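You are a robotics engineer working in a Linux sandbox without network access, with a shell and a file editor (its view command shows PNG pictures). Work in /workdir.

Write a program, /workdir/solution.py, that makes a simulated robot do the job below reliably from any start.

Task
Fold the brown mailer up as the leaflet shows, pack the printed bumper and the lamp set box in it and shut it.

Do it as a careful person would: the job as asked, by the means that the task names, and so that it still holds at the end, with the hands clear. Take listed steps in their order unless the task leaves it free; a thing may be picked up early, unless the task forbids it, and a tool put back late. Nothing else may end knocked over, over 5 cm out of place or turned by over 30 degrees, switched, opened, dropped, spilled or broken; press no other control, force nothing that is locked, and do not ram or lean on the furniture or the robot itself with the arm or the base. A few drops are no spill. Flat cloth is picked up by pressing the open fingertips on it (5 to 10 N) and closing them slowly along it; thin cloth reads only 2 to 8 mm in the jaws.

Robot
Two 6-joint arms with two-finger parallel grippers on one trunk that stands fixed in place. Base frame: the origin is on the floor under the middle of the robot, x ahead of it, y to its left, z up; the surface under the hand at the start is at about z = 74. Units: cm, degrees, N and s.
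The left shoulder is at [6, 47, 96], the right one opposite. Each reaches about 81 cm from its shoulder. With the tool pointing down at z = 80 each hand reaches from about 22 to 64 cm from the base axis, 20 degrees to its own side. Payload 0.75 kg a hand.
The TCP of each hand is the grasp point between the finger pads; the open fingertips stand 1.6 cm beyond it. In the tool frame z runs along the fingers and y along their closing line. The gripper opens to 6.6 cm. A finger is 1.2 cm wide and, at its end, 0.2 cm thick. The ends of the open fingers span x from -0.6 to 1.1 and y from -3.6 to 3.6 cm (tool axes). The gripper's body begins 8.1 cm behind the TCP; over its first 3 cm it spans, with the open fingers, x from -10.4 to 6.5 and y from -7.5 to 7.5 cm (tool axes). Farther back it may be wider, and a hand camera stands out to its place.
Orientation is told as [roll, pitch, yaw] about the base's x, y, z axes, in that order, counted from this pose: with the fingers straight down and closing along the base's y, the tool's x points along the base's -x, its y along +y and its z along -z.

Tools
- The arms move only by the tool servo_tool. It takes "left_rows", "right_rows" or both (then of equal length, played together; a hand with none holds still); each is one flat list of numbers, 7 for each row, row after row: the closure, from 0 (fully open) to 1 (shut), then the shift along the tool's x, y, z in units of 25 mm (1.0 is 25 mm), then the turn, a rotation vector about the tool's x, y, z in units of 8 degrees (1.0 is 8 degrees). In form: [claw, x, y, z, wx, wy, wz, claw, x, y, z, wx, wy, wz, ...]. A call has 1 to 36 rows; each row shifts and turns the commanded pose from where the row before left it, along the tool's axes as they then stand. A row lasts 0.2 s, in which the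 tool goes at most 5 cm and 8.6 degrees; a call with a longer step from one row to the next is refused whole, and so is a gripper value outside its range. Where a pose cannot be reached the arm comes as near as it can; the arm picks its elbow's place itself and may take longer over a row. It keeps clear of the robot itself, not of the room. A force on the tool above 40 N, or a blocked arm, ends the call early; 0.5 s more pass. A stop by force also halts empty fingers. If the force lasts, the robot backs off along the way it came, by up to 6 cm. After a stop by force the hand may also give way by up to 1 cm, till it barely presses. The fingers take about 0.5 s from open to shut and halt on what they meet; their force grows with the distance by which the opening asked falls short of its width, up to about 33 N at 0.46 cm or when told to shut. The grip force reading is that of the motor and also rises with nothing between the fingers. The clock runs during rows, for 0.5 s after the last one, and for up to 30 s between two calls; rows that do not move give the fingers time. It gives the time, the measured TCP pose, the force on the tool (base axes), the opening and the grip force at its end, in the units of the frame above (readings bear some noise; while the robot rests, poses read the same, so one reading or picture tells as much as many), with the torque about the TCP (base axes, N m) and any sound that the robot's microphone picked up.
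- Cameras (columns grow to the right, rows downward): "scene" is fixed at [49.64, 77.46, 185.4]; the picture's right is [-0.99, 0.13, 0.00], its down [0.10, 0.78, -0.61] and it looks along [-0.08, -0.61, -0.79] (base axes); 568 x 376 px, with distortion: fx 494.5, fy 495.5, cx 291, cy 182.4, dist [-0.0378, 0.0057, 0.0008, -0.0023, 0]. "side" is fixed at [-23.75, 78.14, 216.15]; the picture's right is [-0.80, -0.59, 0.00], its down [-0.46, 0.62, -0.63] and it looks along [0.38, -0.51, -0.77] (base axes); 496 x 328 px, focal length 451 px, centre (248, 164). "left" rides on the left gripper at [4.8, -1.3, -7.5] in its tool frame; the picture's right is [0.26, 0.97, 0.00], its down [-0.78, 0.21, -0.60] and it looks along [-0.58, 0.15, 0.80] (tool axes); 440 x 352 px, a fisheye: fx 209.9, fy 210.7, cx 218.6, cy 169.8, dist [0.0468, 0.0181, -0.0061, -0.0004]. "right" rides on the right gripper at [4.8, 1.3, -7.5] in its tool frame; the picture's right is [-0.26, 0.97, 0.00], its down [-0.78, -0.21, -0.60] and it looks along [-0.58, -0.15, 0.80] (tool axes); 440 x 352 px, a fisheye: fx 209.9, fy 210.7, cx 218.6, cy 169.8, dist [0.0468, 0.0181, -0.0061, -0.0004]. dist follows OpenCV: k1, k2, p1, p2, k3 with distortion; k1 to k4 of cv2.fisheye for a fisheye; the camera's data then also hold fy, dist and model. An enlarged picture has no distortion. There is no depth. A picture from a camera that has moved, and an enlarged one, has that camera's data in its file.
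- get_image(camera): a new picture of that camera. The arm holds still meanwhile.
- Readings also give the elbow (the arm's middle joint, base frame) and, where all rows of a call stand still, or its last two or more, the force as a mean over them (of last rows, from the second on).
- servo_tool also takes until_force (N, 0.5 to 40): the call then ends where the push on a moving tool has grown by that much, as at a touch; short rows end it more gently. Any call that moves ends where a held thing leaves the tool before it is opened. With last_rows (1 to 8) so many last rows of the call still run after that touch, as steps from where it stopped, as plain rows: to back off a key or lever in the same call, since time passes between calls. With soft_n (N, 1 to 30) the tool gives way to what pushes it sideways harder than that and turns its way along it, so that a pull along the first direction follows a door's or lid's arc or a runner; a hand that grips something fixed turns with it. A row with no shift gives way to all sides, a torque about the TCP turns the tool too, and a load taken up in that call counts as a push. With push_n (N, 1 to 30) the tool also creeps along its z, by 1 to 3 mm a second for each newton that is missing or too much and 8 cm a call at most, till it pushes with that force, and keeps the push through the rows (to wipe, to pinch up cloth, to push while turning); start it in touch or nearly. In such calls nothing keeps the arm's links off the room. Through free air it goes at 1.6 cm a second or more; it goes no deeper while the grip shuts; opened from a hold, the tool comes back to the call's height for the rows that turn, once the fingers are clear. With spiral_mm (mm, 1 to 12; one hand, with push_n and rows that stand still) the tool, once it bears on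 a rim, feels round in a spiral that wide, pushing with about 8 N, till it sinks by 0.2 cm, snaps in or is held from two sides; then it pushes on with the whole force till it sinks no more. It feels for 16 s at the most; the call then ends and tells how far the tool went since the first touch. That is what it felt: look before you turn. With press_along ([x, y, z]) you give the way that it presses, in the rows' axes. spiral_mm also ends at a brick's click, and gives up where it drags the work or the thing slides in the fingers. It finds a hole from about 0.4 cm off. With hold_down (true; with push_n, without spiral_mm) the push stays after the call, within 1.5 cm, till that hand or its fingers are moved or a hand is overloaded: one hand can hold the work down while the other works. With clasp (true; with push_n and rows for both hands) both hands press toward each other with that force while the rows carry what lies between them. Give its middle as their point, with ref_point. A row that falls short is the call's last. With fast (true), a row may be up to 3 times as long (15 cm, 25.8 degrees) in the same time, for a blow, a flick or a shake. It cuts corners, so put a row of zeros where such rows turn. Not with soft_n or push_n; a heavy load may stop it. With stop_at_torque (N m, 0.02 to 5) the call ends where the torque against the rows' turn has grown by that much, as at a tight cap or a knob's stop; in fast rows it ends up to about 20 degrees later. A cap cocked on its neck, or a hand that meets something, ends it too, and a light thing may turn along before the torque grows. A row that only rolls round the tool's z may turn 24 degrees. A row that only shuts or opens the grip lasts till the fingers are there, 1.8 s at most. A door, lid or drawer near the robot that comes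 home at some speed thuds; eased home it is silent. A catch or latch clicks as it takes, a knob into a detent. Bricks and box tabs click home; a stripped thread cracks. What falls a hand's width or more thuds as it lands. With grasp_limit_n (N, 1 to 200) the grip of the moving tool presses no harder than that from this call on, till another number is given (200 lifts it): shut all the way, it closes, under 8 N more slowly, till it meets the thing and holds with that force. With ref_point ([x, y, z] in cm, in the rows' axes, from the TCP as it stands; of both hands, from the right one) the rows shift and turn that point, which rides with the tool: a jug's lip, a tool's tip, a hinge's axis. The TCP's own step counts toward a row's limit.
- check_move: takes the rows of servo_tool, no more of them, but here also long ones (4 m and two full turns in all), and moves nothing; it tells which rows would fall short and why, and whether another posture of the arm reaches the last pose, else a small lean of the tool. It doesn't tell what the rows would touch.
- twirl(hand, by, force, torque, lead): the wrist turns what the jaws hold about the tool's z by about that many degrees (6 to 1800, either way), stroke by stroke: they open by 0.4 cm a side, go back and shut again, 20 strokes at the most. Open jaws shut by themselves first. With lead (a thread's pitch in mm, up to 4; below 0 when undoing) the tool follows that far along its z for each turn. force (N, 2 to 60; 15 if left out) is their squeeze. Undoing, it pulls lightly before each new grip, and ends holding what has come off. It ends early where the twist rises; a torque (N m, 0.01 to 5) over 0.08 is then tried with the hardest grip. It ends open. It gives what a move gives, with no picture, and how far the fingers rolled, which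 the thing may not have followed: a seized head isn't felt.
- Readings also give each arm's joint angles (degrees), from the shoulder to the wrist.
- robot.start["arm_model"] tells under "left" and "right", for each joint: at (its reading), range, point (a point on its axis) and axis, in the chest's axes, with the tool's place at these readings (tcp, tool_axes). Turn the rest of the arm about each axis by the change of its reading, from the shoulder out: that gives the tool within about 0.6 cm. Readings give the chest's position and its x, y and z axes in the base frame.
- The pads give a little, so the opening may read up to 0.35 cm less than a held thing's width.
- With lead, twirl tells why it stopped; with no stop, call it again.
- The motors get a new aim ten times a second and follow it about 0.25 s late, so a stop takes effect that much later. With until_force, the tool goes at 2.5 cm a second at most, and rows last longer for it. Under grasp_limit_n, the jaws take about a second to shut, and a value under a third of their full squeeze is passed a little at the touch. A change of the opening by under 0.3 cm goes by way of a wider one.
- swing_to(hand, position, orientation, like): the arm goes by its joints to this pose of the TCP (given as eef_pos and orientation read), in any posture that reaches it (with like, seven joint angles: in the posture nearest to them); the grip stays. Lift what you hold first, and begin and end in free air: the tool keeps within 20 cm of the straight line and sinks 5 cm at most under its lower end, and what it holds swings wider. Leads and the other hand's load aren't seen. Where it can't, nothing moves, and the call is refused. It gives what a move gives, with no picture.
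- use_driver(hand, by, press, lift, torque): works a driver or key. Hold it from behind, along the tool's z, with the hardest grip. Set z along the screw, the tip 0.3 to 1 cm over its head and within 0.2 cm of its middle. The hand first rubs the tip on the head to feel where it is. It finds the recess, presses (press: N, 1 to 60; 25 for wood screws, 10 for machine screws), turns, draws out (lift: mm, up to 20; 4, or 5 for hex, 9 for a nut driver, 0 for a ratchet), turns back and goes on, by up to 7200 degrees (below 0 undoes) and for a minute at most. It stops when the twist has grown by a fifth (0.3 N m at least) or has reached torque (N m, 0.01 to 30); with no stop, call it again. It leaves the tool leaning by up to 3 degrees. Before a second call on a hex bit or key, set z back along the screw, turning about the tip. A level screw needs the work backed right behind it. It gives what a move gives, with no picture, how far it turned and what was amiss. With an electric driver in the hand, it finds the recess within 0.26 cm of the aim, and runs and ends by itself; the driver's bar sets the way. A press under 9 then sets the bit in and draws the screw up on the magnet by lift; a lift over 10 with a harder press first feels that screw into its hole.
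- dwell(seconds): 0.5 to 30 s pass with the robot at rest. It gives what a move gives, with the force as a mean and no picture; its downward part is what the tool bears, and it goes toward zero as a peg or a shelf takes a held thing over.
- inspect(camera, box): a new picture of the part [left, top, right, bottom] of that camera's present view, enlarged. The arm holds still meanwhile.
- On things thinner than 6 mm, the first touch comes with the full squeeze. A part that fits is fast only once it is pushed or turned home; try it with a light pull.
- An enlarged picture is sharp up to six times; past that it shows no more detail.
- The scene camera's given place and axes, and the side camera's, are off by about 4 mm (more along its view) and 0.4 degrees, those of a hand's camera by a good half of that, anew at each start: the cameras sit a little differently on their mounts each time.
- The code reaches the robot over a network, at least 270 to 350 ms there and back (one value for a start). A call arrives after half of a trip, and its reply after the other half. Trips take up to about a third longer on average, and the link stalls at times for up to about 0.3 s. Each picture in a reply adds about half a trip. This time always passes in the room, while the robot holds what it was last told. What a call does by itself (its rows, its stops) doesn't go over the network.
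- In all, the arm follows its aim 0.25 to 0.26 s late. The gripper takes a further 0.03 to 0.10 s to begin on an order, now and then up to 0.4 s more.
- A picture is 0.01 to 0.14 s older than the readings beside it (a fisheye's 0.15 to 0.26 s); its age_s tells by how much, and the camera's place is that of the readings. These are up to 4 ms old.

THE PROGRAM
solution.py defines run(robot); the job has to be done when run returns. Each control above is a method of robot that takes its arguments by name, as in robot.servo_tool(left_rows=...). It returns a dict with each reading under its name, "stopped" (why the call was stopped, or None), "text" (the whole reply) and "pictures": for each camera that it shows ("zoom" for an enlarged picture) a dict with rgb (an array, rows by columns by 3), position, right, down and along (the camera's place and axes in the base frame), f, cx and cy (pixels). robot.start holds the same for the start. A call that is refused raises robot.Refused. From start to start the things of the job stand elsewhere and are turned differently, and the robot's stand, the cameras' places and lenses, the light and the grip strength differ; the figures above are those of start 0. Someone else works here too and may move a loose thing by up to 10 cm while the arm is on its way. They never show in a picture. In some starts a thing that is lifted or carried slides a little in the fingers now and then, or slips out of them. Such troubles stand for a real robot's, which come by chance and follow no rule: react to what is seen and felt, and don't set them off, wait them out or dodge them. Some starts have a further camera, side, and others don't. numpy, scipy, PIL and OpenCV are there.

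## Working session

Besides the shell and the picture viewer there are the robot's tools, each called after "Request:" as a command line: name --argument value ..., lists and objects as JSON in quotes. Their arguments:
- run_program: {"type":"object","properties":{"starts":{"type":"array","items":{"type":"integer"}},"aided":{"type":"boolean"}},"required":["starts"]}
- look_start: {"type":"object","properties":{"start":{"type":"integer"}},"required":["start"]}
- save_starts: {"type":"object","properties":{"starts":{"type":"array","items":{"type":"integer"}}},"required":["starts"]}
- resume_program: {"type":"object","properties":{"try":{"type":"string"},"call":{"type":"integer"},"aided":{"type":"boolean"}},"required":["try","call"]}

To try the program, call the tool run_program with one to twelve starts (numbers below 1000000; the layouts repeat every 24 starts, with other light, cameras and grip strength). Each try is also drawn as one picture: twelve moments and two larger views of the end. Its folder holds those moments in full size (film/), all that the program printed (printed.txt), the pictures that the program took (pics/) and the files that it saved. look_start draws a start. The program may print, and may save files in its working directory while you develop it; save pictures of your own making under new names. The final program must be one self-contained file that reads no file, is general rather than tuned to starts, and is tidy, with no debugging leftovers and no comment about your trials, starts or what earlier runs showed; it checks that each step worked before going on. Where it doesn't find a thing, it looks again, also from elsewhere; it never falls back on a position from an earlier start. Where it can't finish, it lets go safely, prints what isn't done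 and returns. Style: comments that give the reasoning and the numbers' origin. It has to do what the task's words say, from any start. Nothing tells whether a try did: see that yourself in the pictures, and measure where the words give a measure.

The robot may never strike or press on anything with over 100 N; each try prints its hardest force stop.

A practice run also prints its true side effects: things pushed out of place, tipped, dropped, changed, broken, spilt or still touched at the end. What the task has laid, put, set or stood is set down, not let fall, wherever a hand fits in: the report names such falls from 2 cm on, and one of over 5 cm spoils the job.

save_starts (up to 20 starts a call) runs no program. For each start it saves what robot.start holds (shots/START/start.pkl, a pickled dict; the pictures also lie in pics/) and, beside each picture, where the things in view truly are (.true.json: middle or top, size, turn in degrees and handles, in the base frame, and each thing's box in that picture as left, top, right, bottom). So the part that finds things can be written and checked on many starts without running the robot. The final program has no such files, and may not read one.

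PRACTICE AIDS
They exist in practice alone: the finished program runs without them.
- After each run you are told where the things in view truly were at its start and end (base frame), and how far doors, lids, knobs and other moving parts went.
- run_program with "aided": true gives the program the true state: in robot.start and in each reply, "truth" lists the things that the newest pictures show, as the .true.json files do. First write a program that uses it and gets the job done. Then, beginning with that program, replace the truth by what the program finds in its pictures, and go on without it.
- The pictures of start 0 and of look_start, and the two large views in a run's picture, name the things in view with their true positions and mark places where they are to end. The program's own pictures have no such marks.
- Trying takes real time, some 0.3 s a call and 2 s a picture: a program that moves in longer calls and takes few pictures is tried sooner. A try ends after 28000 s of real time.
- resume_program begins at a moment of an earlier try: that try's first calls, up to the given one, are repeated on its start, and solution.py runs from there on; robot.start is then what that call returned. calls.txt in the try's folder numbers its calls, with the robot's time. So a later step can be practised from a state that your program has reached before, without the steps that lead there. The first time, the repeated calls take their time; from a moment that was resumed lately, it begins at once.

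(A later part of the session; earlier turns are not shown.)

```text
truly, parts that move: brown mailer right inner wall turns from 90 (shut) to 0 (open) degrees: -0 at the start, -0 to 101.6 on the way, 94.1 at the end; brown mailer right wall top turns from 90 (shut) to 0 (open) degrees: -0 at the start, -1.1 to 96.5 on the way, 85.2 at the end; brown mailer left wall top turns from 90 (shut) to 0 (open) degrees: -0 at the start, -0.1 to 100.2 on the way, 84.4 at the end; brown mailer left outer wall turns from 90 (shut) to 0 (open) degrees: -0 at the start, -0 to 90.8 on the way, 89.5 at the end; brown mailer right back ear turns from 90 (shut) to 0 (open) degrees: 0 at the start, -23 to 172 on the way, 91.1 at the end; brown mailer left inner wall turns from 90 (shut) to 0 (open) degrees: -0 at the start, -0 to 98.7 on the way, 94.9 at the end; brown mailer left front ear turns from 90 (shut) to 0 (open) degrees: -0 at the start, -39.8 to 172 on the way, 89.5 at the end; brown mailer right outer wall turns from 90 (shut) to 0 (open) degrees: -0 at the start, -6.4 to 90.5 on the way, 89.6 at the end
The mailer is folded, packed and shut.

start 135: the program ran to its end; ended at 956 s after 486 calls; force stops 0; side effects: none; picture: runs/079_start135/film.png
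truly, at the start (base frame, cm): brown mailer middle [43.9, 8.3, 74.1], turned 124.0 degrees; printed bumper middle [50.9, 31.4, 74.8], turned 151.0 degrees; brown mailer inside top [43.6, 8.1, 74.3], turned 124.0 degrees; lamp set box middle [43.6, -33.7, 74.9], turned 157.0 degrees; brown mailer right back ear middle [31.4, 12.8, 74.1], turned to 0.0 degrees (shut 90.0, open 0.0); brown mailer right outer wall middle [37.4, 18.0, 74.1], turned to -0.0 degrees (shut 90.0, open 0.0); brown mailer right wall top middle [35.6, 20.7, 74.1], turned to -0.0 degrees (shut 90.0, open 0.0); brown mailer right inner wall middle [33.8, 23.3, 74.1], turned to -0.0 degrees (shut 90.0, open 0.0); brown mailer right lid wing middle [25.2, 7.5, 74.1], turned to 0.0 degrees (shut 90.0, open 0.0); brown mailer left lid wing middle [36.2, -8.8, 74.1], turned to 0.0 degrees (shut 90.0, open 0.0); brown mailer back wall middle [37.3, 3.8, 74.1], turned to -0.0 degrees (shut 90.0, open 0.0); brown mailer right front ear middle [44.5, 21.6, 74.1], turned to -0.0 degrees (shut 90.0, open 0.0); brown mailer lid middle [30.7, -0.6, 74.1], turned to -0.0 degrees (shut 90.0, open 0.0); brown mailer tuck flap middle [24.5, -4.8, 74.1], turned to -0.0 degrees (shut 90.0, open 0.0); brown mailer left back ear middle [43.4, -5.0, 74.1], turned to 0.0 degrees (shut 90.0, open 0.0); brown mailer front wall middle [50.6, 12.8, 74.1], turned to 0.0 degrees (shut 90.0, open 0.0)
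truly, at the end (base frame, cm): brown mailer middle [37.9, -0.4, 74.1], turned -88.0 degrees; printed bumper middle [36.3, -0.4, 75.1], turned 90.0 degrees; brown mailer inside top [38.3, -0.4, 74.3], turned -88.0 degrees; lamp set box middle [40.1, -3.0, 75.2], turned -89.0 degrees; brown mailer left wall top middle [37.5, 8.1, 80.0], turned to 86.7 degrees (shut 90.0, open 0.0); brown mailer left outer wall middle [37.5, 8.4, 77.1], turned to 89.5 degrees (shut 90.0, open 0.0); brown mailer left inner wall middle [37.5, 7.7, 77.2], turned to 92.6 degrees (shut 90.0, open 0.0); brown mailer right wall top middle [38.3, -9.0, 80.0], turned to 86.8 degrees (shut 90.0, open 0.0); brown mailer right outer wall middle [38.3, -9.3, 77.1], turned to 89.5 degrees (shut 90.0, open 0.0); brown mailer right inner wall middle [38.2, -8.6, 77.2], turned to 92.5 degrees (shut 90.0, open 0.0); brown mailer right lid wing middle [38.3, -7.8, 77.6], turned to 100.4 degrees (shut 90.0, open 0.0); brown mailer lid middle [37.9, -0.4, 79.7], turned to 91.3 degrees (shut 90.0, open 0.0); brown mailer front wall middle [32.7, -0.7, 77.0], turned to 89.0 degrees (shut 90.0, open 0.0); brown mailer back wall middle [43.0, -0.2, 77.1], turned to 91.3 degrees (shut 90.0, open 0.0); beadlock ring middle [40.5, 42.5, 74.3], turned -90.0 degrees; front rim half middle [50.0, 42.5, 75.3], turned -75.0 degrees
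truly, parts that move: brown mailer right back ear turns from 90 (shut) to 0 (open) degrees: 0 at the start, -22.8 to 172 on the way, 91.1 at the end; brown mailer right outer wall turns from 90 (shut) to 0 (open) degrees: -0 at the start, -9.1 to 90.8 on the way, 89.5 at the end; brown mailer right wall top turns from 90 (shut) to 0 (open) degrees: -0 at the start, -1.5 to 101.3 on the way, 86.8 at the end; brown mailer right inner wall turns from 90 (shut) to 0 (open) degrees: -0 at the start, -0 to 108.8 on the way, 92.5 at the end; brown mailer right lid wing turns from 90 (shut) to 0 (open) degrees: 0 at the start, 0 to 172 on the way, 100.4 at the end; brown mailer left lid wing turns from 90 (shut) to 0 (open) degrees: 0 at the start, 0 to 172 on the way, 93.7 at the end; brown mailer back wall turns from 90 (shut) to 0 (open) degrees: -0 at the start, -0.1 to 146 on the way, 91.3 at the end; brown mailer right front ear turns from 90 (shut) to 0 (open) degrees: -0 at the start, -6.7 to 172 on the way, 89.5 at the end
The mailer is folded, packed and shut.

start 136: the program ran to its end; ended at 912 s after 449 calls; force stops 0; side effects: none; picture: runs/079_start136/film.png
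truly, at the start (base frame, cm): brown mailer middle [35.7, -4.7, 74.1], turned -77.0 degrees; printed bumper middle [40.4, 25.1, 74.8], turned 143.0 degrees; brown mailer inside top [36.1, -4.6, 74.3], turned -77.0 degrees; lamp set box middle [45.6, -32.2, 74.9], turned -17.0 degrees; brown mailer right wall top middle [39.1, -19.3, 74.1], turned to -0.0 degrees (shut 90.0, open 0.0); brown mailer right inner wall middle [39.8, -22.3, 74.1], turned to -0.0 degrees (shut 90.0, open 0.0); brown mailer right outer wall middle [38.4, -16.1, 74.1], turned to -0.0 degrees (shut 90.0, open 0.0); brown mailer right front ear middle [30.4, -16.9, 74.1], turned to -0.0 degrees (shut 90.0, open 0.0); brown mailer left wall top middle [32.3, 9.9, 74.1], turned to -0.0 degrees (shut 90.0, open 0.0); brown mailer left inner wall middle [31.6, 13.0, 74.1], turned to -0.0 degrees (shut 90.0, open 0.0); brown mailer left outer wall middle [33.0, 6.8, 74.1], turned to -0.0 degrees (shut 90.0, open 0.0); brown mailer left back ear middle [41.0, 7.6, 74.1], turned to 0.0 degrees (shut 90.0, open 0.0); brown mailer right back ear middle [45.8, -13.3, 74.1], turned to 0.0 degrees (shut 90.0, open 0.0); brown mailer left front ear middle [25.6, 4.0, 74.1], turned to -0.0 degrees (shut 90.0, open 0.0); brown mailer front wall middle [27.9, -6.5, 74.1], turned to 0.0 degrees (shut 90.0, open 0.0); brown mailer left lid wing middle [49.0, 8.5, 74.1], turned to 0.0 degrees (shut 90.0, open 0.0)
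truly, at the end (base frame, cm): brown mailer middle [38.7, -0.9, 74.1], turned -92.0 degrees; brown mailer inside top [39.1, -0.9, 74.3], turned -92.0 degrees; lamp set box middle [40.9, -3.8, 75.2], turned 82.0 degrees; brown mailer left wall top middle [39.1, 7.6, 80.0], turned to 83.7 degrees (shut 90.0, open 0.0); brown mailer left outer wall middle [39.1, 8.0, 77.1], turned to 89.5 degrees (shut 90.0, open 0.0); brown mailer right wall top middle [38.4, -9.4, 80.0], turned to 85.0 degrees (shut 90.0, open 0.0); brown mailer left inner wall middle [39.1, 7.2, 77.2], turned to 95.5 degrees (shut 90.0, open 0.0); brown mailer right outer wall middle [38.4, -9.7, 77.1], turned to 89.6 degrees (shut 90.0, open 0.0); brown mailer right inner wall middle [38.4, -9.0, 77.2], turned to 94.2 degrees (shut 90.0, open 0.0); brown mailer lid middle [38.8, -0.9, 79.7], turned to 91.4 degrees (shut 90.0, open 0.0); brown mailer tuck flap middle [33.9, -0.7, 76.9], turned to 88.2 degrees (shut 90.0, open 0.0); brown mailer front wall middle [33.6, -0.7, 77.0], turned to 89.0 degrees (shut 90.0, open 0.0); brown mailer back wall middle [43.8, -1.1, 77.1], turned to 91.3 degrees (shut 90.0, open 0.0); beadlock ring middle [40.5, 47.5, 74.3], turned -90.0 degrees; front rim half middle [50.0, 47.5, 75.3], turned -75.0 degrees; centre cap middle [32.5, 49.5, 74.5], turned -90.0 degrees
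truly, parts that move: brown mailer right wall top turns from 90 (shut) to 0 (open) degrees: -0 at the start, -0.4 to 100.9 on the way, 85 at the end; brown mailer right inner wall turns from 90 (shut) to 0 (open) degrees: -0 at the start, -0 to 99.5 on the way, 94.2 at the end; brown mailer right outer wall turns from 90 (shut) to 0 (open) degrees: -0 at the start, -12.5 to 90.5 on the way, 89.6 at the end; brown mailer right front ear turns from 90 (shut) to 0 (open) degrees: -0 at the start, -6.6 to 172 on the way, 89.5 at the end; brown mailer left wall top turns from 90 (shut) to 0 (open) degrees: -0 at the start, -1.8 to 98.8 on the way, 83.7 at the end; brown mailer left inner wall turns from 90 (shut) to 0 (open) degrees: -0 at the start, -0.1 to 99.4 on the way, 95.5 at the end; brown mailer left outer wall turns from 90 (shut) to 0 (open) degrees: -0 at the start, -0 to 90.9 on the way, 89.5 at the end; brown mailer left back ear turns from 90 (shut) to 0 (open) degrees: 0 at the start, -75.8 to 172 on the way, 89.5 at the end
The mailer is folded, packed and shut.

start 137: the program ran to its end; ended at 915 s after 453 calls; force stops 0; side effects: none; picture: runs/079_start137/film.png
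truly, at the start (base frame, cm): brown mailer middle [34.3, -2.3, 74.1], turned -84.0 degrees; printed bumper middle [43.9, 26.1, 74.8], turned 50.0 degrees; brown mailer inside top [34.7, -2.2, 74.3], turned -84.0 degrees; lamp set box middle [49.0, -30.9, 74.9], turned -170.0 degrees; brown mailer right outer wall middle [35.6, -14.0, 74.1], turned to -0.0 degrees (shut 90.0, open 0.0); brown mailer right front ear middle [27.6, -13.8, 74.1], turned to -0.0 degrees (shut 90.0, open 0.0); brown mailer right wall top middle [35.9, -17.2, 74.1], turned to -0.0 degrees (shut 90.0, open 0.0); brown mailer left wall top middle [32.7, 12.6, 74.1], turned to -0.0 degrees (shut 90.0, open 0.0); brown mailer left outer wall middle [33.1, 9.4, 74.1], turned to -0.0 degrees (shut 90.0, open 0.0); brown mailer left inner wall middle [32.4, 15.8, 74.1], turned to -0.0 degrees (shut 90.0, open 0.0); brown mailer right inner wall middle [36.3, -20.3, 74.1], turned to -0.0 degrees (shut 90.0, open 0.0); brown mailer left back ear middle [41.0, 9.3, 74.1], turned to 0.0 degrees (shut 90.0, open 0.0); brown mailer left front ear middle [25.3, 7.6, 74.1], turned to -0.0 degrees (shut 90.0, open 0.0); brown mailer right back ear middle [43.3, -12.1, 74.1], turned to 0.0 degrees (shut 90.0, open 0.0); brown mailer front wall middle [26.3, -3.1, 74.1], turned to 0.0 degrees (shut 90.0, open 0.0); brown mailer back wall middle [42.3, -1.4, 74.1], turned to -0.0 degrees (shut 90.0, open 0.0)
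truly, at the end (base frame, cm): brown mailer middle [37.7, -0.7, 74.1], turned -89.0 degrees; printed bumper middle [36.0, -0.6, 75.1], turned -90.0 degrees; brown mailer inside top [38.1, -0.7, 74.3], turned -89.0 degrees; lamp set box middle [39.6, -3.0, 75.2], turned -90.0 degrees; brown mailer left wall top middle [37.5, 7.8, 80.0], turned to 82.8 degrees (shut 90.0, open 0.0); brown mailer left outer wall middle [37.5, 8.1, 77.1], turned to 89.6 degrees (shut 90.0, open 0.0); brown mailer left inner wall middle [37.5, 7.4, 77.2], turned to 96.4 degrees (shut 90.0, open 0.0); brown mailer right wall top middle [37.8, -9.3, 80.0], turned to 83.3 degrees (shut 90.0, open 0.0); brown mailer left lid wing middle [37.6, 6.9, 77.6], turned to 90.9 degrees (shut 90.0, open 0.0); brown mailer right outer wall middle [37.8, -9.6, 77.1], turned to 89.6 degrees (shut 90.0, open 0.0); brown mailer right inner wall middle [37.8, -8.9, 77.2], turned to 95.9 degrees (shut 90.0, open 0.0); brown mailer right lid wing middle [37.9, -8.1, 77.6], turned to 99.7 degrees (shut 90.0, open 0.0); brown mailer lid middle [37.7, -0.7, 79.7], turned to 91.3 degrees (shut 90.0, open 0.0); brown mailer tuck flap middle [32.8, -0.8, 76.9], turned to 88.2 degrees (shut 90.0, open 0.0); brown mailer front wall middle [32.5, -0.8, 77.0], turned to 89.0 degrees (shut 90.0, open 0.0); brown mailer back wall middle [42.7, -0.6, 77.1], turned to 91.3 degrees (shut 90.0, open 0.0)
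truly, parts that move: brown mailer right outer wall turns from 90 (shut) to 0 (open) degrees: -0 at the start, -7.5 to 90.6 on the way, 89.6 at the end; brown mailer right front ear turns from 90 (shut) to 0 (open) degrees: -0 at the start, -6.7 to 172 on the way, 89.6 at the end; brown mailer right wall top turns from 90 (shut) to 0 (open) degrees: -0 at the start, -0.6 to 98.2 on the way, 83.3 at the end; brown mailer left wall top turns from 90 (shut) to 0 (open) degrees: -0 at the start, -0 to 98.5 on the way, 82.8 at the end; brown mailer left outer wall turns from 90 (shut) to 0 (open) degrees: -0 at the start, -0 to 90.8 on the way, 89.6 at the end; brown mailer left inner wall turns from 90 (shut) to 0 (open) degrees: -0 at the start, -0 to 98.9 on the way, 96.4 at the end; brown mailer right inner wall turns from 90 (shut) to 0 (open) degrees: -0 at the start, -0.1 to 99.3 on the way, 95.9 at the end; brown mailer left back ear turns from 90 (shut) to 0 (open) degrees: 0 at the start, -74.3 to 172 on the way, 89.5 at the end
The mailer is folded, packed and shut.

start 138: the program ran to its end; ended at 901 s after 456 calls; force stops 0; side effects: none; picture: runs/079_start138/film.png
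truly, at the start (base frame, cm): brown mailer middle [37.1, 3.1, 74.1], turned -72.0 degrees; printed bumper middle [35.9, 35.3, 74.8], turned -14.0 degrees; brown mailer inside top [37.5, 3.2, 74.3], turned -72.0 degrees; lamp set box middle [36.4, -25.1, 74.9], turned -59.0 degrees; brown mailer left lid wing middle [49.4, 17.2, 74.1], turned to 0.0 degrees (shut 90.0, open 0.0); brown mailer right front ear middle [32.8, -9.6, 74.1], turned to -0.0 degrees (shut 90.0, open 0.0); brown mailer left back ear middle [41.4, 15.7, 74.1], turned to 0.0 degrees (shut 90.0, open 0.0); brown mailer right outer wall middle [40.6, -8.1, 74.1], turned to -0.0 degrees (shut 90.0, open 0.0); brown mailer right wall top middle [41.6, -11.2, 74.1], turned to 0.0 degrees (shut 90.0, open 0.0); brown mailer right inner wall middle [42.5, -14.2, 74.1], turned to 0.0 degrees (shut 90.0, open 0.0); brown mailer left inner wall middle [31.6, 20.4, 74.1], turned to -0.0 degrees (shut 90.0, open 0.0); brown mailer front wall middle [29.4, 0.7, 74.1], turned to 0.0 degrees (shut 90.0, open 0.0); brown mailer left wall top middle [32.6, 17.4, 74.1], turned to -0.0 degrees (shut 90.0, open 0.0); front rim half middle [45.0, 52.5, 75.3], turned -75.0 degrees; brown mailer right back ear middle [47.9, -4.8, 74.1], turned to 0.0 degrees (shut 90.0, open 0.0); brown mailer left outer wall middle [33.5, 14.3, 74.1], turned to -0.0 degrees (shut 90.0, open 0.0)
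truly, at the end (base frame, cm): brown mailer middle [39.1, 0.0, 74.1], turned -92.0 degrees; printed bumper middle [37.3, -0.4, 75.1], turned -93.0 degrees; brown mailer inside top [39.5, 0.0, 74.3], turned -92.0 degrees; lamp set box middle [41.1, -2.6, 75.2], turned -95.0 degrees; brown mailer left wall top middle [39.3, 8.5, 80.0], turned to 82.7 degrees (shut 90.0, open 0.0); brown mailer left outer wall middle [39.4, 8.8, 77.1], turned to 89.6 degrees (shut 90.0, open 0.0); brown mailer left inner wall middle [39.3, 8.1, 77.2], turned to 96.6 degrees (shut 90.0, open 0.0); brown mailer right wall top middle [38.8, -8.5, 80.0], turned to 83.8 degrees (shut 90.0, open 0.0); brown mailer right outer wall middle [38.8, -8.9, 77.1], turned to 89.6 degrees (shut 90.0, open 0.0); brown mailer right inner wall middle [38.8, -8.2, 77.2], turned to 95.4 degrees (shut 90.0, open 0.0); brown mailer right lid wing middle [38.9, -7.4, 77.6], turned to 99.8 degrees (shut 90.0, open 0.0); brown mailer lid middle [39.1, 0.0, 79.7], turned to 91.4 degrees (shut 90.0, open 0.0); brown mailer front wall middle [33.9, 0.2, 77.0], turned to 89.0 degrees (shut 90.0, open 0.0); brown mailer tuck flap middle [34.2, 0.1, 76.9], turned to 88.1 degrees (shut 90.0, open 0.0); beadlock ring middle [35.5, 52.5, 74.3], turned -90.0 degrees; front rim half middle [45.0, 52.5, 75.3], turned -75.0 degrees
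truly, parts that move: brown mailer left lid wing turns from 90 (shut) to 0 (open) degrees: 0 at the start, 0 to 172 on the way, 96.8 at the end; brown mailer right front ear turns from 90 (shut) to 0 (open) degrees: -0 at the start, -6.3 to 172 on the way, 89.5 at the end; brown mailer left back ear turns from 90 (shut) to 0 (open) degrees: 0 at the start, -74.7 to 172 on the way, 89.5 at the end; brown mailer right outer wall turns from 90 (shut) to 0 (open) degrees: -0 at the start, -9 to 90.9 on the way, 89.6 at the end; brown mailer right wall top turns from 90 (shut) to 0 (open) degrees: 0 at the start, -0.6 to 98.2 on the way, 83.8 at the end; brown mailer right inner wall turns from 90 (shut) to 0 (open) degrees: 0 at the start, 0 to 111.4 on the way, 95.4 at the end; brown mailer left inner wall turns from 90 (shut) to 0 (open) degrees: -0 at the start, -0 to 108.8 on the way, 96.6 at the end; brown mailer front wall turns from 90 (shut) to 0 (open) degrees: 0 at the start, 0 to 139.2 on the way, 89 at the end
The mailer is folded, packed and shut.

start 139: the program ran to its end; ended at 912 s after 443 calls; force stops 0; side effects: none; picture: runs/079_start139/film.png
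truly, at the start (base frame, cm): brown mailer middle [46.2, 12.6, 74.1], turned -176.0 degrees; printed bumper middle [43.4, 37.0, 74.8], turned 115.0 degrees; brown mailer inside top [46.2, 12.2, 74.3], turned -176.0 degrees; lamp set box middle [57.8, -23.7, 74.9], turned -38.0 degrees; brown mailer right lid wing middle [37.5, -4.1, 74.1], turned to 0.0 degrees (shut 90.0, open 0.0); brown mailer right back ear middle [36.0, 3.9, 74.1], turned to 0.0 degrees (shut 90.0, open 0.0); brown mailer lid middle [47.3, -3.3, 74.1], turned to -0.0 degrees (shut 90.0, open 0.0); brown mailer right front ear middle [34.9, 19.7, 74.1], turned to -0.0 degrees (shut 90.0, open 0.0); brown mailer tuck flap middle [47.8, -10.8, 74.1], turned to -0.0 degrees (shut 90.0, open 0.0); brown mailer front wall middle [45.6, 20.6, 74.1], turned to 0.0 degrees (shut 90.0, open 0.0); brown mailer back wall middle [46.7, 4.5, 74.1], turned to -0.0 degrees (shut 90.0, open 0.0); brown mailer right outer wall middle [34.4, 11.7, 74.1], turned to -0.0 degrees (shut 90.0, open 0.0); brown mailer right wall top middle [31.2, 11.5, 74.1], turned to -0.0 degrees (shut 90.0, open 0.0); brown mailer right inner wall middle [28.1, 11.3, 74.1], turned to -0.0 degrees (shut 90.0, open 0.0); brown mailer left lid wing middle [57.1, -2.7, 74.1], turned to 0.0 degrees (shut 90.0, open 0.0); brown mailer left front ear middle [56.3, 21.2, 74.1], turned to -0.0 degrees (shut 90.0, open 0.0)
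truly, at the end (base frame, cm): brown mailer middle [38.3, -0.5, 74.1], turned -89.0 degrees; printed bumper middle [36.6, -0.3, 75.1], turned 89.0 degrees; lamp set box middle [40.6, -2.9, 75.2], turned 90.0 degrees; brown mailer left wall top middle [38.1, 8.0, 80.0], turned to 83.5 degrees (shut 90.0, open 0.0); brown mailer left outer wall middle [38.1, 8.3, 77.1], turned to 89.6 degrees (shut 90.0, open 0.0); brown mailer right wall top middle [38.5, -9.0, 80.0], turned to 85.0 degrees (shut 90.0, open 0.0); brown mailer left inner wall middle [38.1, 7.6, 77.2], turned to 95.8 degrees (shut 90.0, open 0.0); brown mailer left lid wing middle [38.2, 7.1, 77.6], turned to 93.4 degrees (shut 90.0, open 0.0); brown mailer right outer wall middle [38.5, -9.4, 77.1], turned to 89.6 degrees (shut 90.0, open 0.0); brown mailer right inner wall middle [38.5, -8.7, 77.2], turned to 94.3 degrees (shut 90.0, open 0.0); brown mailer right lid wing middle [38.5, -7.8, 77.6], turned to 100.1 degrees (shut 90.0, open 0.0); brown mailer lid middle [38.3, -0.5, 79.7], turned to 91.3 degrees (shut 90.0, open 0.0); brown mailer tuck flap middle [33.4, -0.6, 76.9], turned to 88.2 degrees (shut 90.0, open 0.0); brown mailer front wall middle [33.1, -0.6, 77.0], turned to 89.0 degrees (shut 90.0, open 0.0); brown mailer back wall middle [43.4, -0.4, 77.1], turned to 91.3 degrees (shut 90.0, open 0.0); beadlock ring middle [45.5, 52.5, 74.3], turned -90.0 degrees
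truly, parts that move: brown mailer right lid wing turns from 90 (shut) to 0 (open) degrees: 0 at the start, 0 to 172 on the way, 100.1 at the end; brown mailer right back ear turns from 90 (shut) to 0 (open) degrees: 0 at the start, -26.8 to 172 on the way, 91.1 at the end; brown mailer lid turns from 90 (shut) to 0 (open) degrees: -0 at the start, -54 to 91.4 on the way, 91.3 at the end; brown mailer right front ear turns from 90 (shut) to 0 (open) degrees: -0 at the start, -6.7 to 172 on the way, 89.5 at the end; brown mailer tuck flap turns from 90 (shut) to 0 (open) degrees: -0 at the start, -0.1 to 116.2 on the way, 88.2 at the end; brown mailer front wall turns from 90 (shut) to 0 (open) degrees: 0 at the start, -0.1 to 139.5 on the way, 89 at the end; brown mailer back wall turns from 90 (shut) to 0 (open) degrees: -0 at the start, -0.1 to 147.4 on the way, 91.3 at the end; brown mailer right outer wall turns from 90 (shut) to 0 (open) degrees: -0 at the start, -11.7 to 90.5 on the way, 89.6 at the end
The mailer is folded, packed and shut.

start 140: the program ran to its end; ended at 910 s after 451 calls; force stops 1, the hardest at 40 N; side effects: none; picture: runs/079_start140/film.png
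truly, at the start (base frame, cm): brown mailer middle [31.3, -2.0, 74.1], turned -71.0 degrees; printed bumper middle [24.5, 24.6, 74.8], turned -27.0 degrees; brown mailer inside top [31.7, -1.9, 74.3], turned -71.0 degrees; lamp set box middle [27.0, -28.6, 74.9], turned 114.0 degrees; brown mailer left back ear middle [35.4, 10.7, 74.1], turned to 0.0 degrees (shut 90.0, open 0.0); brown mailer left outer wall middle [27.6, 9.1, 74.1], turned to -0.0 degrees (shut 90.0, open 0.0); brown mailer left wall top middle [26.6, 12.2, 74.1], turned to -0.0 degrees (shut 90.0, open 0.0); brown mailer left inner wall middle [25.6, 15.2, 74.1], turned to -0.0 degrees (shut 90.0, open 0.0); brown mailer left lid wing middle [43.4, 12.4, 74.1], turned to 0.0 degrees (shut 90.0, open 0.0); brown mailer back wall middle [39.0, 0.5, 74.1], turned to -0.0 degrees (shut 90.0, open 0.0); brown mailer left front ear middle [20.4, 5.6, 74.1], turned to -0.0 degrees (shut 90.0, open 0.0); brown mailer lid middle [46.5, 3.0, 74.1], turned to -0.0 degrees (shut 90.0, open 0.0); brown mailer right front ear middle [27.3, -14.7, 74.1], turned to -0.0 degrees (shut 90.0, open 0.0); brown mailer right wall top middle [36.1, -16.2, 74.1], turned to -0.0 degrees (shut 90.0, open 0.0); brown mailer right outer wall middle [35.1, -13.2, 74.1], turned to -0.0 degrees (shut 90.0, open 0.0); brown mailer right inner wall middle [37.1, -19.2, 74.1], turned to -0.0 degrees (shut 90.0, open 0.0)
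truly, at the end (base frame, cm): brown mailer middle [38.2, -0.8, 74.1], turned -89.0 degrees; printed bumper middle [36.4, -0.9, 75.1], turned -89.0 degrees; brown mailer inside top [38.6, -0.8, 74.3], turned -89.0 degrees; lamp set box middle [40.4, -4.0, 75.2], turned 85.0 degrees; brown mailer left wall top middle [38.0, 7.7, 80.0], turned to 83.2 degrees (shut 90.0, open 0.0); brown mailer left outer wall middle [38.0, 8.0, 77.1], turned to 89.6 degrees (shut 90.0, open 0.0); brown mailer left front ear middle [34.8, 7.6, 77.2], turned to 89.4 degrees (shut 90.0, open 0.0); brown mailer left inner wall middle [38.0, 7.3, 77.2], turned to 96.0 degrees (shut 90.0, open 0.0); brown mailer left lid wing middle [38.1, 6.8, 77.6], turned to 92.4 degrees (shut 90.0, open 0.0); brown mailer right wall top middle [38.3, -9.3, 80.0], turned to 84.0 degrees (shut 90.0, open 0.0); brown mailer right front ear middle [35.0, -9.4, 77.2], turned to 89.4 degrees (shut 90.0, open 0.0); brown mailer right outer wall middle [38.3, -9.7, 77.1], turned to 89.5 degrees (shut 90.0, open 0.0); brown mailer right inner wall middle [38.3, -9.0, 77.2], turned to 95.2 degrees (shut 90.0, open 0.0); brown mailer right lid wing middle [38.4, -8.2, 77.6], turned to 99.9 degrees (shut 90.0, open 0.0); brown mailer lid middle [38.2, -0.8, 79.7], turned to 91.3 degrees (shut 90.0, open 0.0); brown mailer tuck flap middle [33.3, -0.9, 76.9], turned to 88.0 degrees (shut 90.0, open 0.0)
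truly, parts that move: brown mailer left back ear turns from 90 (shut) to 0 (open) degrees: 0 at the start, -75.1 to 172 on the way, 89.5 at the end; brown mailer left outer wall turns from 90 (shut) to 0 (open) degrees: -0 at the start, -0 to 90.7 on the way, 89.6 at the end; brown mailer left wall top turns from 90 (shut) to 0 (open) degrees: -0 at the start, -1.4 to 100.8 on the way, 83.2 at the end; brown mailer left inner wall turns from 90 (shut) to 0 (open) degrees: -0 at the start, -0 to 99.7 on the way, 96 at the end; brown mailer left lid wing turns from 90 (shut) to 0 (open) degrees: 0 at the start, 0 to 172 on the way, 92.4 at the end; brown mailer back wall turns from 90 (shut) to 0 (open) degrees: -0 at the start, -0.4 to 146 on the way, 91.3 at the end; brown mailer left front ear turns from 90 (shut) to 0 (open) degrees: -0 at the start, -37.5 to 172 on the way, 89.4 at the end; brown mailer lid turns from 90 (shut) to 0 (open) degrees: -0 at the start, -55.8 to 91.4 on the way, 91.3 at the end
The mailer is folded, packed and shut.

start 141: the program ran to its end; ended at 945 s after 458 calls; force stops 0; side effects: none; picture: runs/079_start141/film.png
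truly, at the start (base frame, cm): brown mailer middle [34.4, 7.7, 74.1], turned -93.0 degrees; printed bumper middle [42.8, 48.3, 74.8], turned 20.0 degrees; brown mailer inside top [34.8, 7.7, 74.3], turned -93.0 degrees; lamp set box middle [38.8, -25.7, 74.9], turned -124.0 degrees; brown mailer right front ear middle [26.0, -2.7, 74.1], turned to -0.0 degrees (shut 90.0, open 0.0); brown mailer right outer wall middle [33.8, -4.0, 74.1], turned to -0.0 degrees (shut 90.0, open 0.0); brown mailer right wall top middle [33.7, -7.3, 74.1], turned to -0.0 degrees (shut 90.0, open 0.0); brown mailer right inner wall middle [33.5, -10.4, 74.1], turned to -0.0 degrees (shut 90.0, open 0.0); brown mailer front wall middle [26.4, 8.1, 74.1], turned to 0.0 degrees (shut 90.0, open 0.0); brown mailer right back ear middle [41.8, -3.4, 74.1], turned to 0.0 degrees (shut 90.0, open 0.0); brown mailer left inner wall middle [35.2, 25.8, 74.1], turned to -0.0 degrees (shut 90.0, open 0.0); front rim half middle [45.0, 57.5, 75.3], turned -75.0 degrees; brown mailer back wall middle [42.4, 7.3, 74.1], turned to -0.0 degrees (shut 90.0, open 0.0); brown mailer left wall top middle [35.1, 22.7, 74.1], turned to -0.0 degrees (shut 90.0, open 0.0); brown mailer left back ear middle [42.8, 18.0, 74.1], turned to 0.0 degrees (shut 90.0, open 0.0); beadlock ring middle [35.5, 57.5, 74.3], turned -90.0 degrees
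truly, at the end (base frame, cm): brown mailer middle [37.5, -0.4, 74.1], turned -89.0 degrees; printed bumper middle [36.0, -0.1, 75.1], turned -94.0 degrees; brown mailer inside top [37.9, -0.4, 74.3], turned -89.0 degrees; lamp set box middle [39.7, -2.4, 75.2], turned -88.0 degrees; brown mailer left wall top middle [37.4, 8.2, 80.0], turned to 84.8 degrees (shut 90.0, open 0.0); brown mailer left outer wall middle [37.4, 8.5, 77.1], turned to 89.5 degrees (shut 90.0, open 0.0); brown mailer right wall top middle [37.7, -8.9, 80.0], turned to 81.5 degrees (shut 90.0, open 0.0); brown mailer left inner wall middle [37.4, 7.8, 77.2], turned to 94.5 degrees (shut 90.0, open 0.0); brown mailer left lid wing middle [37.5, 7.3, 77.6], turned to 91.4 degrees (shut 90.0, open 0.0); brown mailer right outer wall middle [37.7, -9.2, 77.1], turned to 89.6 degrees (shut 90.0, open 0.0); brown mailer right inner wall middle [37.6, -8.5, 77.2], turned to 97.7 degrees (shut 90.0, open 0.0); brown mailer right lid wing middle [37.7, -7.7, 77.6], turned to 99.6 degrees (shut 90.0, open 0.0); brown mailer lid middle [37.6, -0.4, 79.7], turned to 91.3 degrees (shut 90.0, open 0.0); brown mailer tuck flap middle [32.6, -0.4, 76.9], turned to 88.2 degrees (shut 90.0, open 0.0); brown mailer front wall middle [32.3, -0.4, 77.0], turned to 89.0 degrees (shut 90.0, open 0.0); brown mailer back wall middle [42.6, -0.3, 77.1], turned to 91.3 degrees (shut 90.0, open 0.0)
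truly, parts that move: brown mailer right front ear turns from 90 (shut) to 0 (open) degrees: -0 at the start, -5.6 to 172 on the way, 89.5 at the end; brown mailer right outer wall turns from 90 (shut) to 0 (open) degrees: -0 at the start, -3.7 to 90.5 on the way, 89.6 at the end; brown mailer right wall top turns from 90 (shut) to 0 (open) degrees: -0 at the start, -1.9 to 90.6 on the way, 81.5 at the end; brown mailer right inner wall turns from 90 (shut) to 0 (open) degrees: -0 at the start, -0 to 108.7 on the way, 97.7 at the end; brown mailer front wall turns from 90 (shut) to 0 (open) degrees: 0 at the start, -0.1 to 138.7 on the way, 89 at the end; brown mailer right back ear turns from 90 (shut) to 0 (open) degrees: 0 at the start, -12.8 to 172 on the way, 91.1 at the end; brown mailer left inner wall turns from 90 (shut) to 0 (open) degrees: -0 at the start, -0 to 110.7 on the way, 94.5 at the end; brown mailer back wall turns from 90 (shut) to 0 (open) degrees: -0 at the start, -0 to 142.3 on the way, 91.3 at the end
The mailer is folded, packed and shut.

start 142: the program ran to its end; ended at 880 s after 444 calls; force stops 0; side effects: none; picture: runs/079_start142/film.png
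truly, at the start (base frame, cm): brown mailer middle [36.4, -5.0, 74.1], turned -85.0 degrees; printed bumper middle [44.6, 24.8, 74.8], turned -161.0 degrees; brown mailer inside top [36.8, -5.0, 74.3], turned -85.0 degrees; lamp set box middle [45.7, -35.9, 74.9], turned 173.0 degrees; brown mailer right wall top middle [37.7, -19.9, 74.1], turned to -0.0 degrees (shut 90.0, open 0.0); brown mailer right inner wall middle [38.0, -23.1, 74.1], turned to -0.0 degrees (shut 90.0, open 0.0); brown mailer right outer wall middle [37.4, -16.7, 74.1], turned to -0.0 degrees (shut 90.0, open 0.0); brown mailer right front ear middle [29.5, -16.4, 74.1], turned to -0.0 degrees (shut 90.0, open 0.0); brown mailer left inner wall middle [34.8, 13.1, 74.1], turned to -0.0 degrees (shut 90.0, open 0.0); brown mailer left wall top middle [35.1, 9.9, 74.1], turned to -0.0 degrees (shut 90.0, open 0.0); brown mailer right back ear middle [45.2, -15.0, 74.1], turned to 0.0 degrees (shut 90.0, open 0.0); brown mailer left outer wall middle [35.4, 6.7, 74.1], turned to -0.0 degrees (shut 90.0, open 0.0); brown mailer left front ear middle [27.6, 5.0, 74.1], turned to -0.0 degrees (shut 90.0, open 0.0); brown mailer left back ear middle [43.4, 6.4, 74.1], turned to 0.0 degrees (shut 90.0, open 0.0); brown mailer front wall middle [28.4, -5.7, 74.1], turned to 0.0 degrees (shut 90.0, open 0.0); brown mailer back wall middle [44.5, -4.3, 74.1], turned to -0.0 degrees (shut 90.0, open 0.0)
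truly, at the end (base frame, cm): brown mailer middle [37.1, -0.8, 74.1], turned -88.0 degrees; printed bumper middle [35.5, -0.1, 75.1], turned 88.0 degrees; brown mailer inside top [37.5, -0.7, 74.3], turned -88.0 degrees; lamp set box middle [39.4, -3.0, 75.2], turned -85.0 degrees; brown mailer left wall top middle [36.8, 7.8, 80.0], turned to 80.4 degrees (shut 90.0, open 0.0); brown mailer left outer wall middle [36.8, 8.1, 77.1], turned to 89.6 degrees (shut 90.0, open 0.0); brown mailer left inner wall middle [36.8, 7.4, 77.2], turned to 98.8 degrees (shut 90.0, open 0.0); brown mailer right wall top middle [37.4, -9.3, 80.0], turned to 84.4 degrees (shut 90.0, open 0.0); brown mailer right outer wall middle [37.5, -9.6, 77.1], turned to 89.5 degrees (shut 90.0, open 0.0); brown mailer right inner wall middle [37.4, -8.9, 77.2], turned to 94.9 degrees (shut 90.0, open 0.0); brown mailer right lid wing middle [37.5, -8.2, 77.6], turned to 95.5 degrees (shut 90.0, open 0.0); brown mailer lid middle [37.2, -0.8, 79.7], turned to 91.4 degrees (shut 90.0, open 0.0); brown mailer back wall middle [42.2, -0.6, 77.1], turned to 91.3 degrees (shut 90.0, open 0.0); brown mailer tuck flap middle [32.2, -0.9, 76.9], turned to 88.1 degrees (shut 90.0, open 0.0); brown mailer front wall middle [31.9, -0.9, 77.0], turned to 88.1 degrees (shut 90.0, open 0.0); beadlock ring middle [40.5, 42.5, 74.3], turned -90.0 degrees
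truly, parts that move: brown mailer right wall top turns from 90 (shut) to 0 (open) degrees: -0 at the start, -0.6 to 97.7 on the way, 84.4 at the end; brown mailer right inner wall turns from 90 (shut) to 0 (open) degrees: -0 at the start, -0 to 108.3 on the way, 94.9 at the end; brown mailer right outer wall turns from 90 (shut) to 0 (open) degrees: -0 at the start, -7.8 to 90.5 on the way, 89.5 at the end; brown mailer right front ear turns from 90 (shut) to 0 (open) degrees: -0 at the start, -6.4 to 172 on the way, 89.6 at the end; brown mailer left inner wall turns from 90 (shut) to 0 (open) degrees: -0 at the start, -0 to 108.7 on the way, 98.8 at the end; brown mailer left wall top turns from 90 (shut) to 0 (open) degrees: -0 at the start, -1.4 to 100.1 on the way, 80.4 at the end; brown mailer right back ear turns from 90 (shut) to 0 (open) degrees: 0 at the start, -25 to 172 on the way, 91.1 at the end; brown mailer left outer wall turns from 90 (shut) to 0 (open) degrees: -0 at the start, -0.2 to 90.7 on the way, 89.6 at the end
The mailer is folded, packed and shut.

start 143: the program ran to its end; ended at 910 s after 455 calls; force stops 1, the hardest at 40 N; side effects: none; picture: runs/079_start143/film.png
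truly, at the start (base frame, cm): brown mailer middle [34.7, 4.3, 74.1], turned 166.0 degrees; printed bumper middle [30.8, 33.9, 74.8], turned -56.0 degrees; brown mailer inside top [34.6, 3.9, 74.3], turned 166.0 degrees; lamp set box middle [34.1, -32.3, 74.9], turned 17.0 degrees; brown mailer front wall middle [36.6, 12.1, 74.1], turned to 0.0 degrees (shut 90.0, open 0.0); brown mailer right front ear middle [26.1, 14.6, 74.1], turned to -0.0 degrees (shut 90.0, open 0.0); brown mailer lid middle [30.8, -11.1, 74.1], turned to -0.0 degrees (shut 90.0, open 0.0); brown mailer back wall middle [32.7, -3.5, 74.1], turned to -0.0 degrees (shut 90.0, open 0.0); brown mailer right lid wing middle [21.3, -8.8, 74.1], turned to 0.0 degrees (shut 90.0, open 0.0); brown mailer right back ear middle [22.3, -0.7, 74.1], turned to 0.0 degrees (shut 90.0, open 0.0); brown mailer left front ear middle [47.0, 9.4, 74.1], turned to -0.0 degrees (shut 90.0, open 0.0); brown mailer tuck flap middle [29.0, -18.4, 74.1], turned to -0.0 degrees (shut 90.0, open 0.0); brown mailer right outer wall middle [23.2, 7.2, 74.1], turned to -0.0 degrees (shut 90.0, open 0.0); brown mailer left lid wing middle [40.3, -13.5, 74.1], turned to 0.0 degrees (shut 90.0, open 0.0); brown mailer left back ear middle [43.2, -5.9, 74.1], turned to 0.0 degrees (shut 90.0, open 0.0); brown mailer right wall top middle [20.1, 8.0, 74.1], turned to -0.0 degrees (shut 90.0, open 0.0)
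truly, at the end (base frame, cm): brown mailer middle [38.0, -0.3, 74.1], turned -90.0 degrees; printed bumper middle [36.6, -0.9, 75.1], turned -95.0 degrees; brown mailer left wall top middle [38.1, 8.2, 80.0], turned to 81.0 degrees (shut 90.0, open 0.0); brown mailer left outer wall middle [38.1, 8.5, 77.1], turned to 89.6 degrees (shut 90.0, open 0.0); brown mailer left inner wall middle [38.1, 7.8, 77.2], turned to 98.2 degrees (shut 90.0, open 0.0); brown mailer right wall top middle [37.9, -8.8, 80.0], turned to 81.8 degrees (shut 90.0, open 0.0); brown mailer right outer wall middle [37.9, -9.2, 77.1], turned to 89.6 degrees (shut 90.0, open 0.0); brown mailer right inner wall middle [37.9, -8.5, 77.2], turned to 97.4 degrees (shut 90.0, open 0.0); brown mailer right lid wing middle [38.0, -7.7, 77.6], turned to 99.6 degrees (shut 90.0, open 0.0); brown mailer lid middle [38.0, -0.3, 79.7], turned to 91.4 degrees (shut 90.0, open 0.0); brown mailer front wall middle [32.8, -0.3, 77.0], turned to 89.0 degrees (shut 90.0, open 0.0); brown mailer back wall middle [43.1, -0.4, 77.1], turned to 91.3 degrees (shut 90.0, open 0.0); front rim half middle [40.0, 47.5, 75.3], turned -75.0 degrees; beadlock ring middle [30.5, 47.5, 74.3], turned -90.0 degrees; mailer leaflet middle [73.2, -3.6, 87.3], turned -92.0 degrees; wheel stand middle [36.5, 61.5, 77.6], turned -90.0 degrees
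truly, parts that move: brown mailer front wall turns from 90 (shut) to 0 (open) degrees: 0 at the start, -0.1 to 139.7 on the way, 89 at the end; brown mailer right front ear turns from 90 (shut) to 0 (open) degrees: -0 at the start, -6.7 to 172 on the way, 89.5 at the end; brown mailer lid turns from 90 (shut) to 0 (open) degrees: -0 at the start, -52.9 to 91.4 on the way, 91.4 at the end; brown mailer back wall turns from 90 (shut) to 0 (open) degrees: -0 at the start, -0.1 to 147.6 on the way, 91.3 at the end; brown mailer right lid wing turns from 90 (shut) to 0 (open) degrees: 0 at the start, 0 to 172 on the way, 99.6 at the end; brown mailer right back ear turns from 90 (shut) to 0 (open) degrees: 0 at the start, -27.4 to 172 on the way, 89.9 at the end; brown mailer left front ear turns from 90 (shut) to 0 (open) degrees: -0 at the start, -38 to 172 on the way, 89.5 at the end; brown mailer tuck flap turns from 90 (shut) to 0 (open) degrees: -0 at the start, -0.3 to 116.3 on the way, 88.2 at the end
The mailer is folded, packed and shut.
```

```bash
cd /workdir && md5sum solution.py && for d in runs/079_*; do echo "$d: $(cat $d/printed.txt | tr '\n' '|')"; done; python3 dev/endpics.py 079; cat dev/endpics.py
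```

```text
68a045286e448b21fa23ec1e9b96f30d  solution.py
runs/079_start132: The mailer is folded, packed and shut.|
runs/079_start133: The mailer is folded, packed and shut.|
runs/079_start134: The mailer is folded, packed and shut.|
runs/079_start135: The mailer is folded, packed and shut.|
runs/079_start136: The mailer is folded, packed and shut.|
runs/079_start137: The mailer is folded, packed and shut.|
runs/079_start138: The mailer is folded, packed and shut.|
runs/079_start139: The mailer is folded, packed and shut.|
runs/079_start140: The mailer is folded, packed and shut.|
runs/079_start141: The mailer is folded, packed and shut.|
runs/079_start142: The mailer is folded, packed and shut.|
runs/079_start143: The mailer is folded, packed and shut.|
import glob,json,sys,numpy as np
from PIL import Image,ImageDraw
# per start: the last left-hand picture taken right above the open tray, and the last picture of all
tiles=[]
for d in sorted(glob.glob(f'runs/{sys.argv[1]}_*')):
    fs=sorted(glob.glob(d+'/pics/*_left.json'))
    def above(f):
        p=json.load(open(f))['position']; return 6<p[1]<19.5 and p[2]>93 and 28<p[0]<40
    a=[f for f in fs if above(f)][-1]
    for f in(a,fs[-1]):
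        im=Image.open(f[:-4]+'png').convert('RGB').crop((90,20,350,280)); ImageDraw.Draw(im).text((3,3),d[9:]+' '+f.split('/')[-1][:3],fill=(0,255,0)); tiles.append(im)
W=6; M=Image.new('RGB',(260*W,260*((len(tiles)+W-1)//W)))
for i,t in enumerate(tiles): M.paste(t,(260*(i%W),260*(i//W)))
M.save('/tmp/ends.png')
```

View /tmp/ends.png

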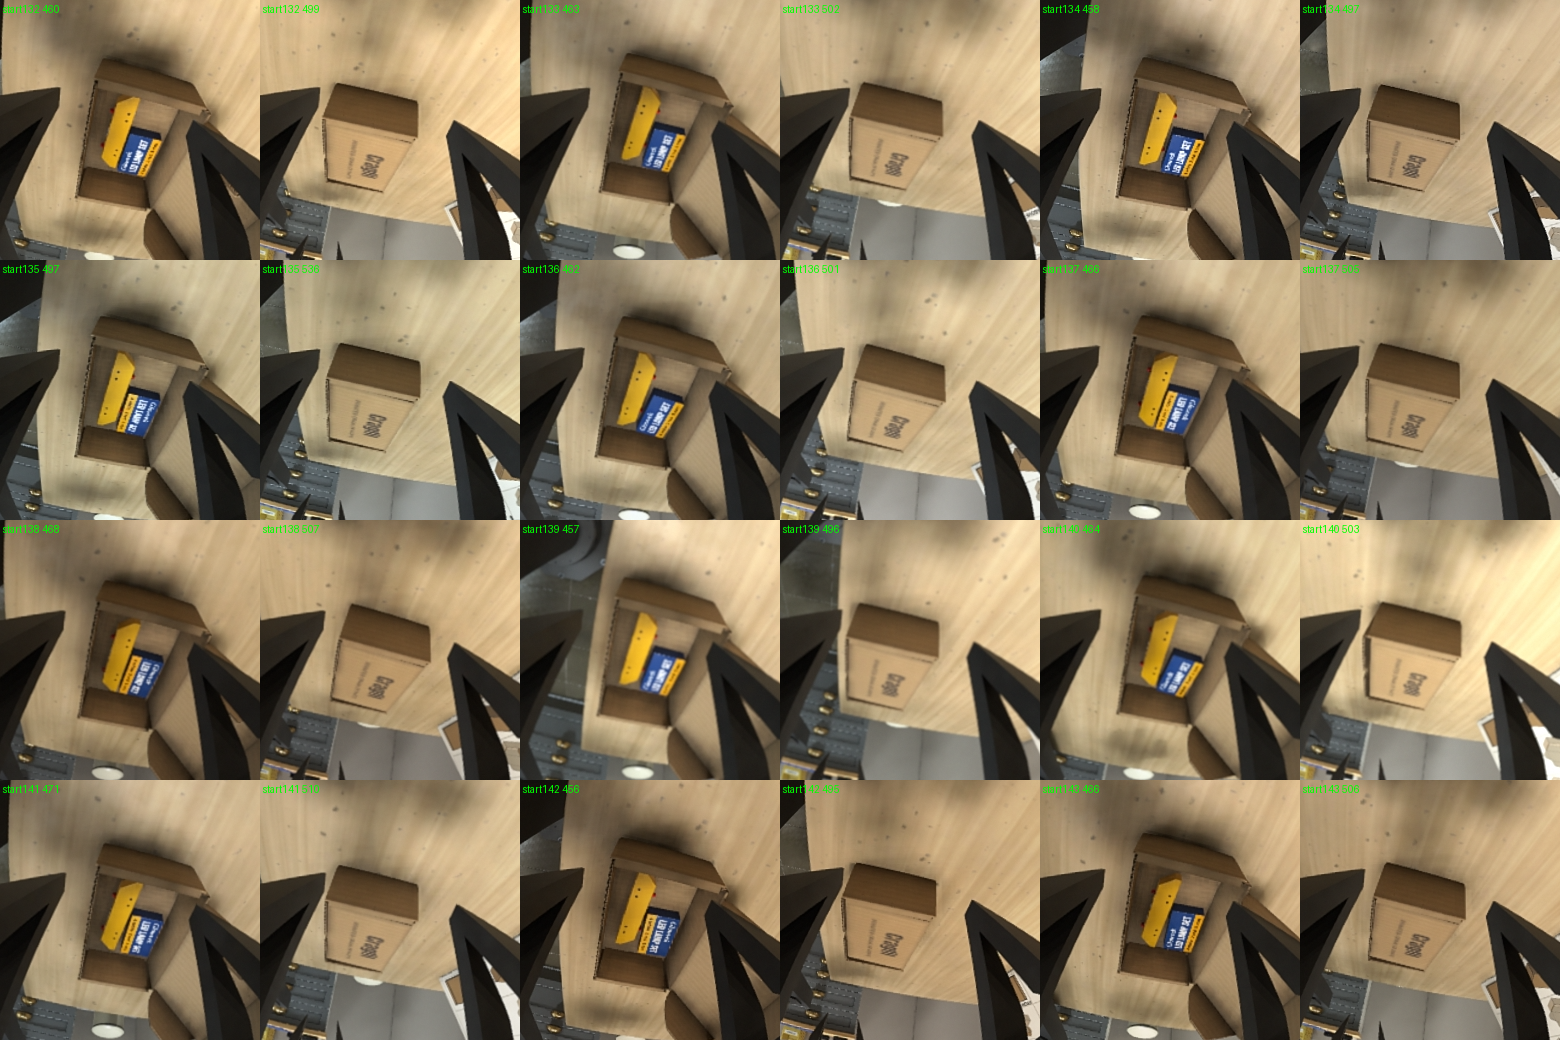

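```bash
cd /workdir && for s in 140 143; do echo "== $s"; ls runs/079_start$s | head; grep -n -i -B3 -A3 'stop' runs/079_start$s/calls.txt | cut -c1-220 | grep -i -B3 -A3 -E '40|above|force on' | head -40; done; head -5 runs/079_start140/calls.txt | cut -c1-250
```

```text
== 140
calls.txt
film
film.png
pics
printed.txt
solution.py
== 143
calls.txt
film
film.png
pics
printed.txt
solution.py
1 1.4 s servo_tool
2 1.7 s get_image
3 2.3 s get_image
4 2.8 s get_image
5 3.4 s get_image
```

```bash
cd /workdir && python3 -m py_compile solution.py && echo compiled; grep -n -E '^\s*(import|from) ' solution.py; echo '-- file access / truth / debug:'; grep -n -i -E 'open\(|pickle|imwrite|imread|\.save\(|np\.load|truth|json|debug|TODO' solution.py; echo '-- trial words:'; grep -n -i -E '#.*\b(trial|trials|run [0-9]|start [0-9]|earlier run|practice|tried)\b' solution.py; echo '-- prints:'; grep -n 'print(' solution.py; echo; sed -n 1,40p solution.py
```

```text
compiled
9:import re
11:import cv2
12:import numpy as np
13:from scipy.spatial.transform import Rotation as Rot
-- file access / truth / debug:
1260:    def reopen(self, hand):
1360:                self.reopen('left')
-- trial words:
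624:            # Only the lid tells the mailer's two ends apart, so each guess is also tried half a turn round.
-- prints:
1395:            print(f'Stopped: {trouble}. Not done: ' + '; '.join(name for name, _ in steps[i:]) + '.')
1398:    print('The mailer is folded, packed and shut.')

"""Folds the brown mailer as its leaflet shows, packs the printed bumper and the lamp set box in it and shuts it.

Units are cm, degrees, N and s. The mailer's frame has its origin on the table under the middle of the base panel, X toward
the lid and Y to the left. The mailer is first slid square in front of the robot, lid away, where both hands reach it alike;
so way points are written for the left hand and mirrored for the right one. At each fold one hand holds and the other folds.

A crease keeps only a little over half of a fold, so each panel is folded far past the angle at which it is to stay.
"""
import re

import cv2
import numpy as np
from scipy.spatial.transform import Rotation as Rot

# ---------------------------------------------------------------------------------------------------------------- arms

SIDE = {'left': 1, 'right': -1}
OTHER = {'left': 'right', 'right': 'left'}
TABLE = 74.0
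OPEN = 6.6
DOWN = np.diag([-1., 1., -1.])          # the tool's axes at orientation [0, 0, 0]
TIP = np.array([0.25, 0., 1.6])         # the middle of the finger ends, in the tool frame
# From the arm model: shoulder to elbow, elbow to wrist, wrist to TCP, and the angle by which the elbow is set forward.
UPPER, FORE, HAND, CRANK = 30.59, 30.0, 19.97, 11.31
# Friction makes each joint trail its command by about this much, and the shoulder sags; both are added to the commands.
PLAY = np.array([0.22, 1.15, 0.5, 0.3, 0.35, 0.3])
SAG = np.array([0., -0.2, 0., 0., 0., 0.])


def rot(axes, angles):
    return Rot.from_euler(axes, angles, degrees=True).as_matrix()


def unit(v):
    return np.asarray(v, float) / np.linalg.norm(v)


def angle_of(R):
    return np.degrees(Rot.from_matrix(R).magnitude())
```

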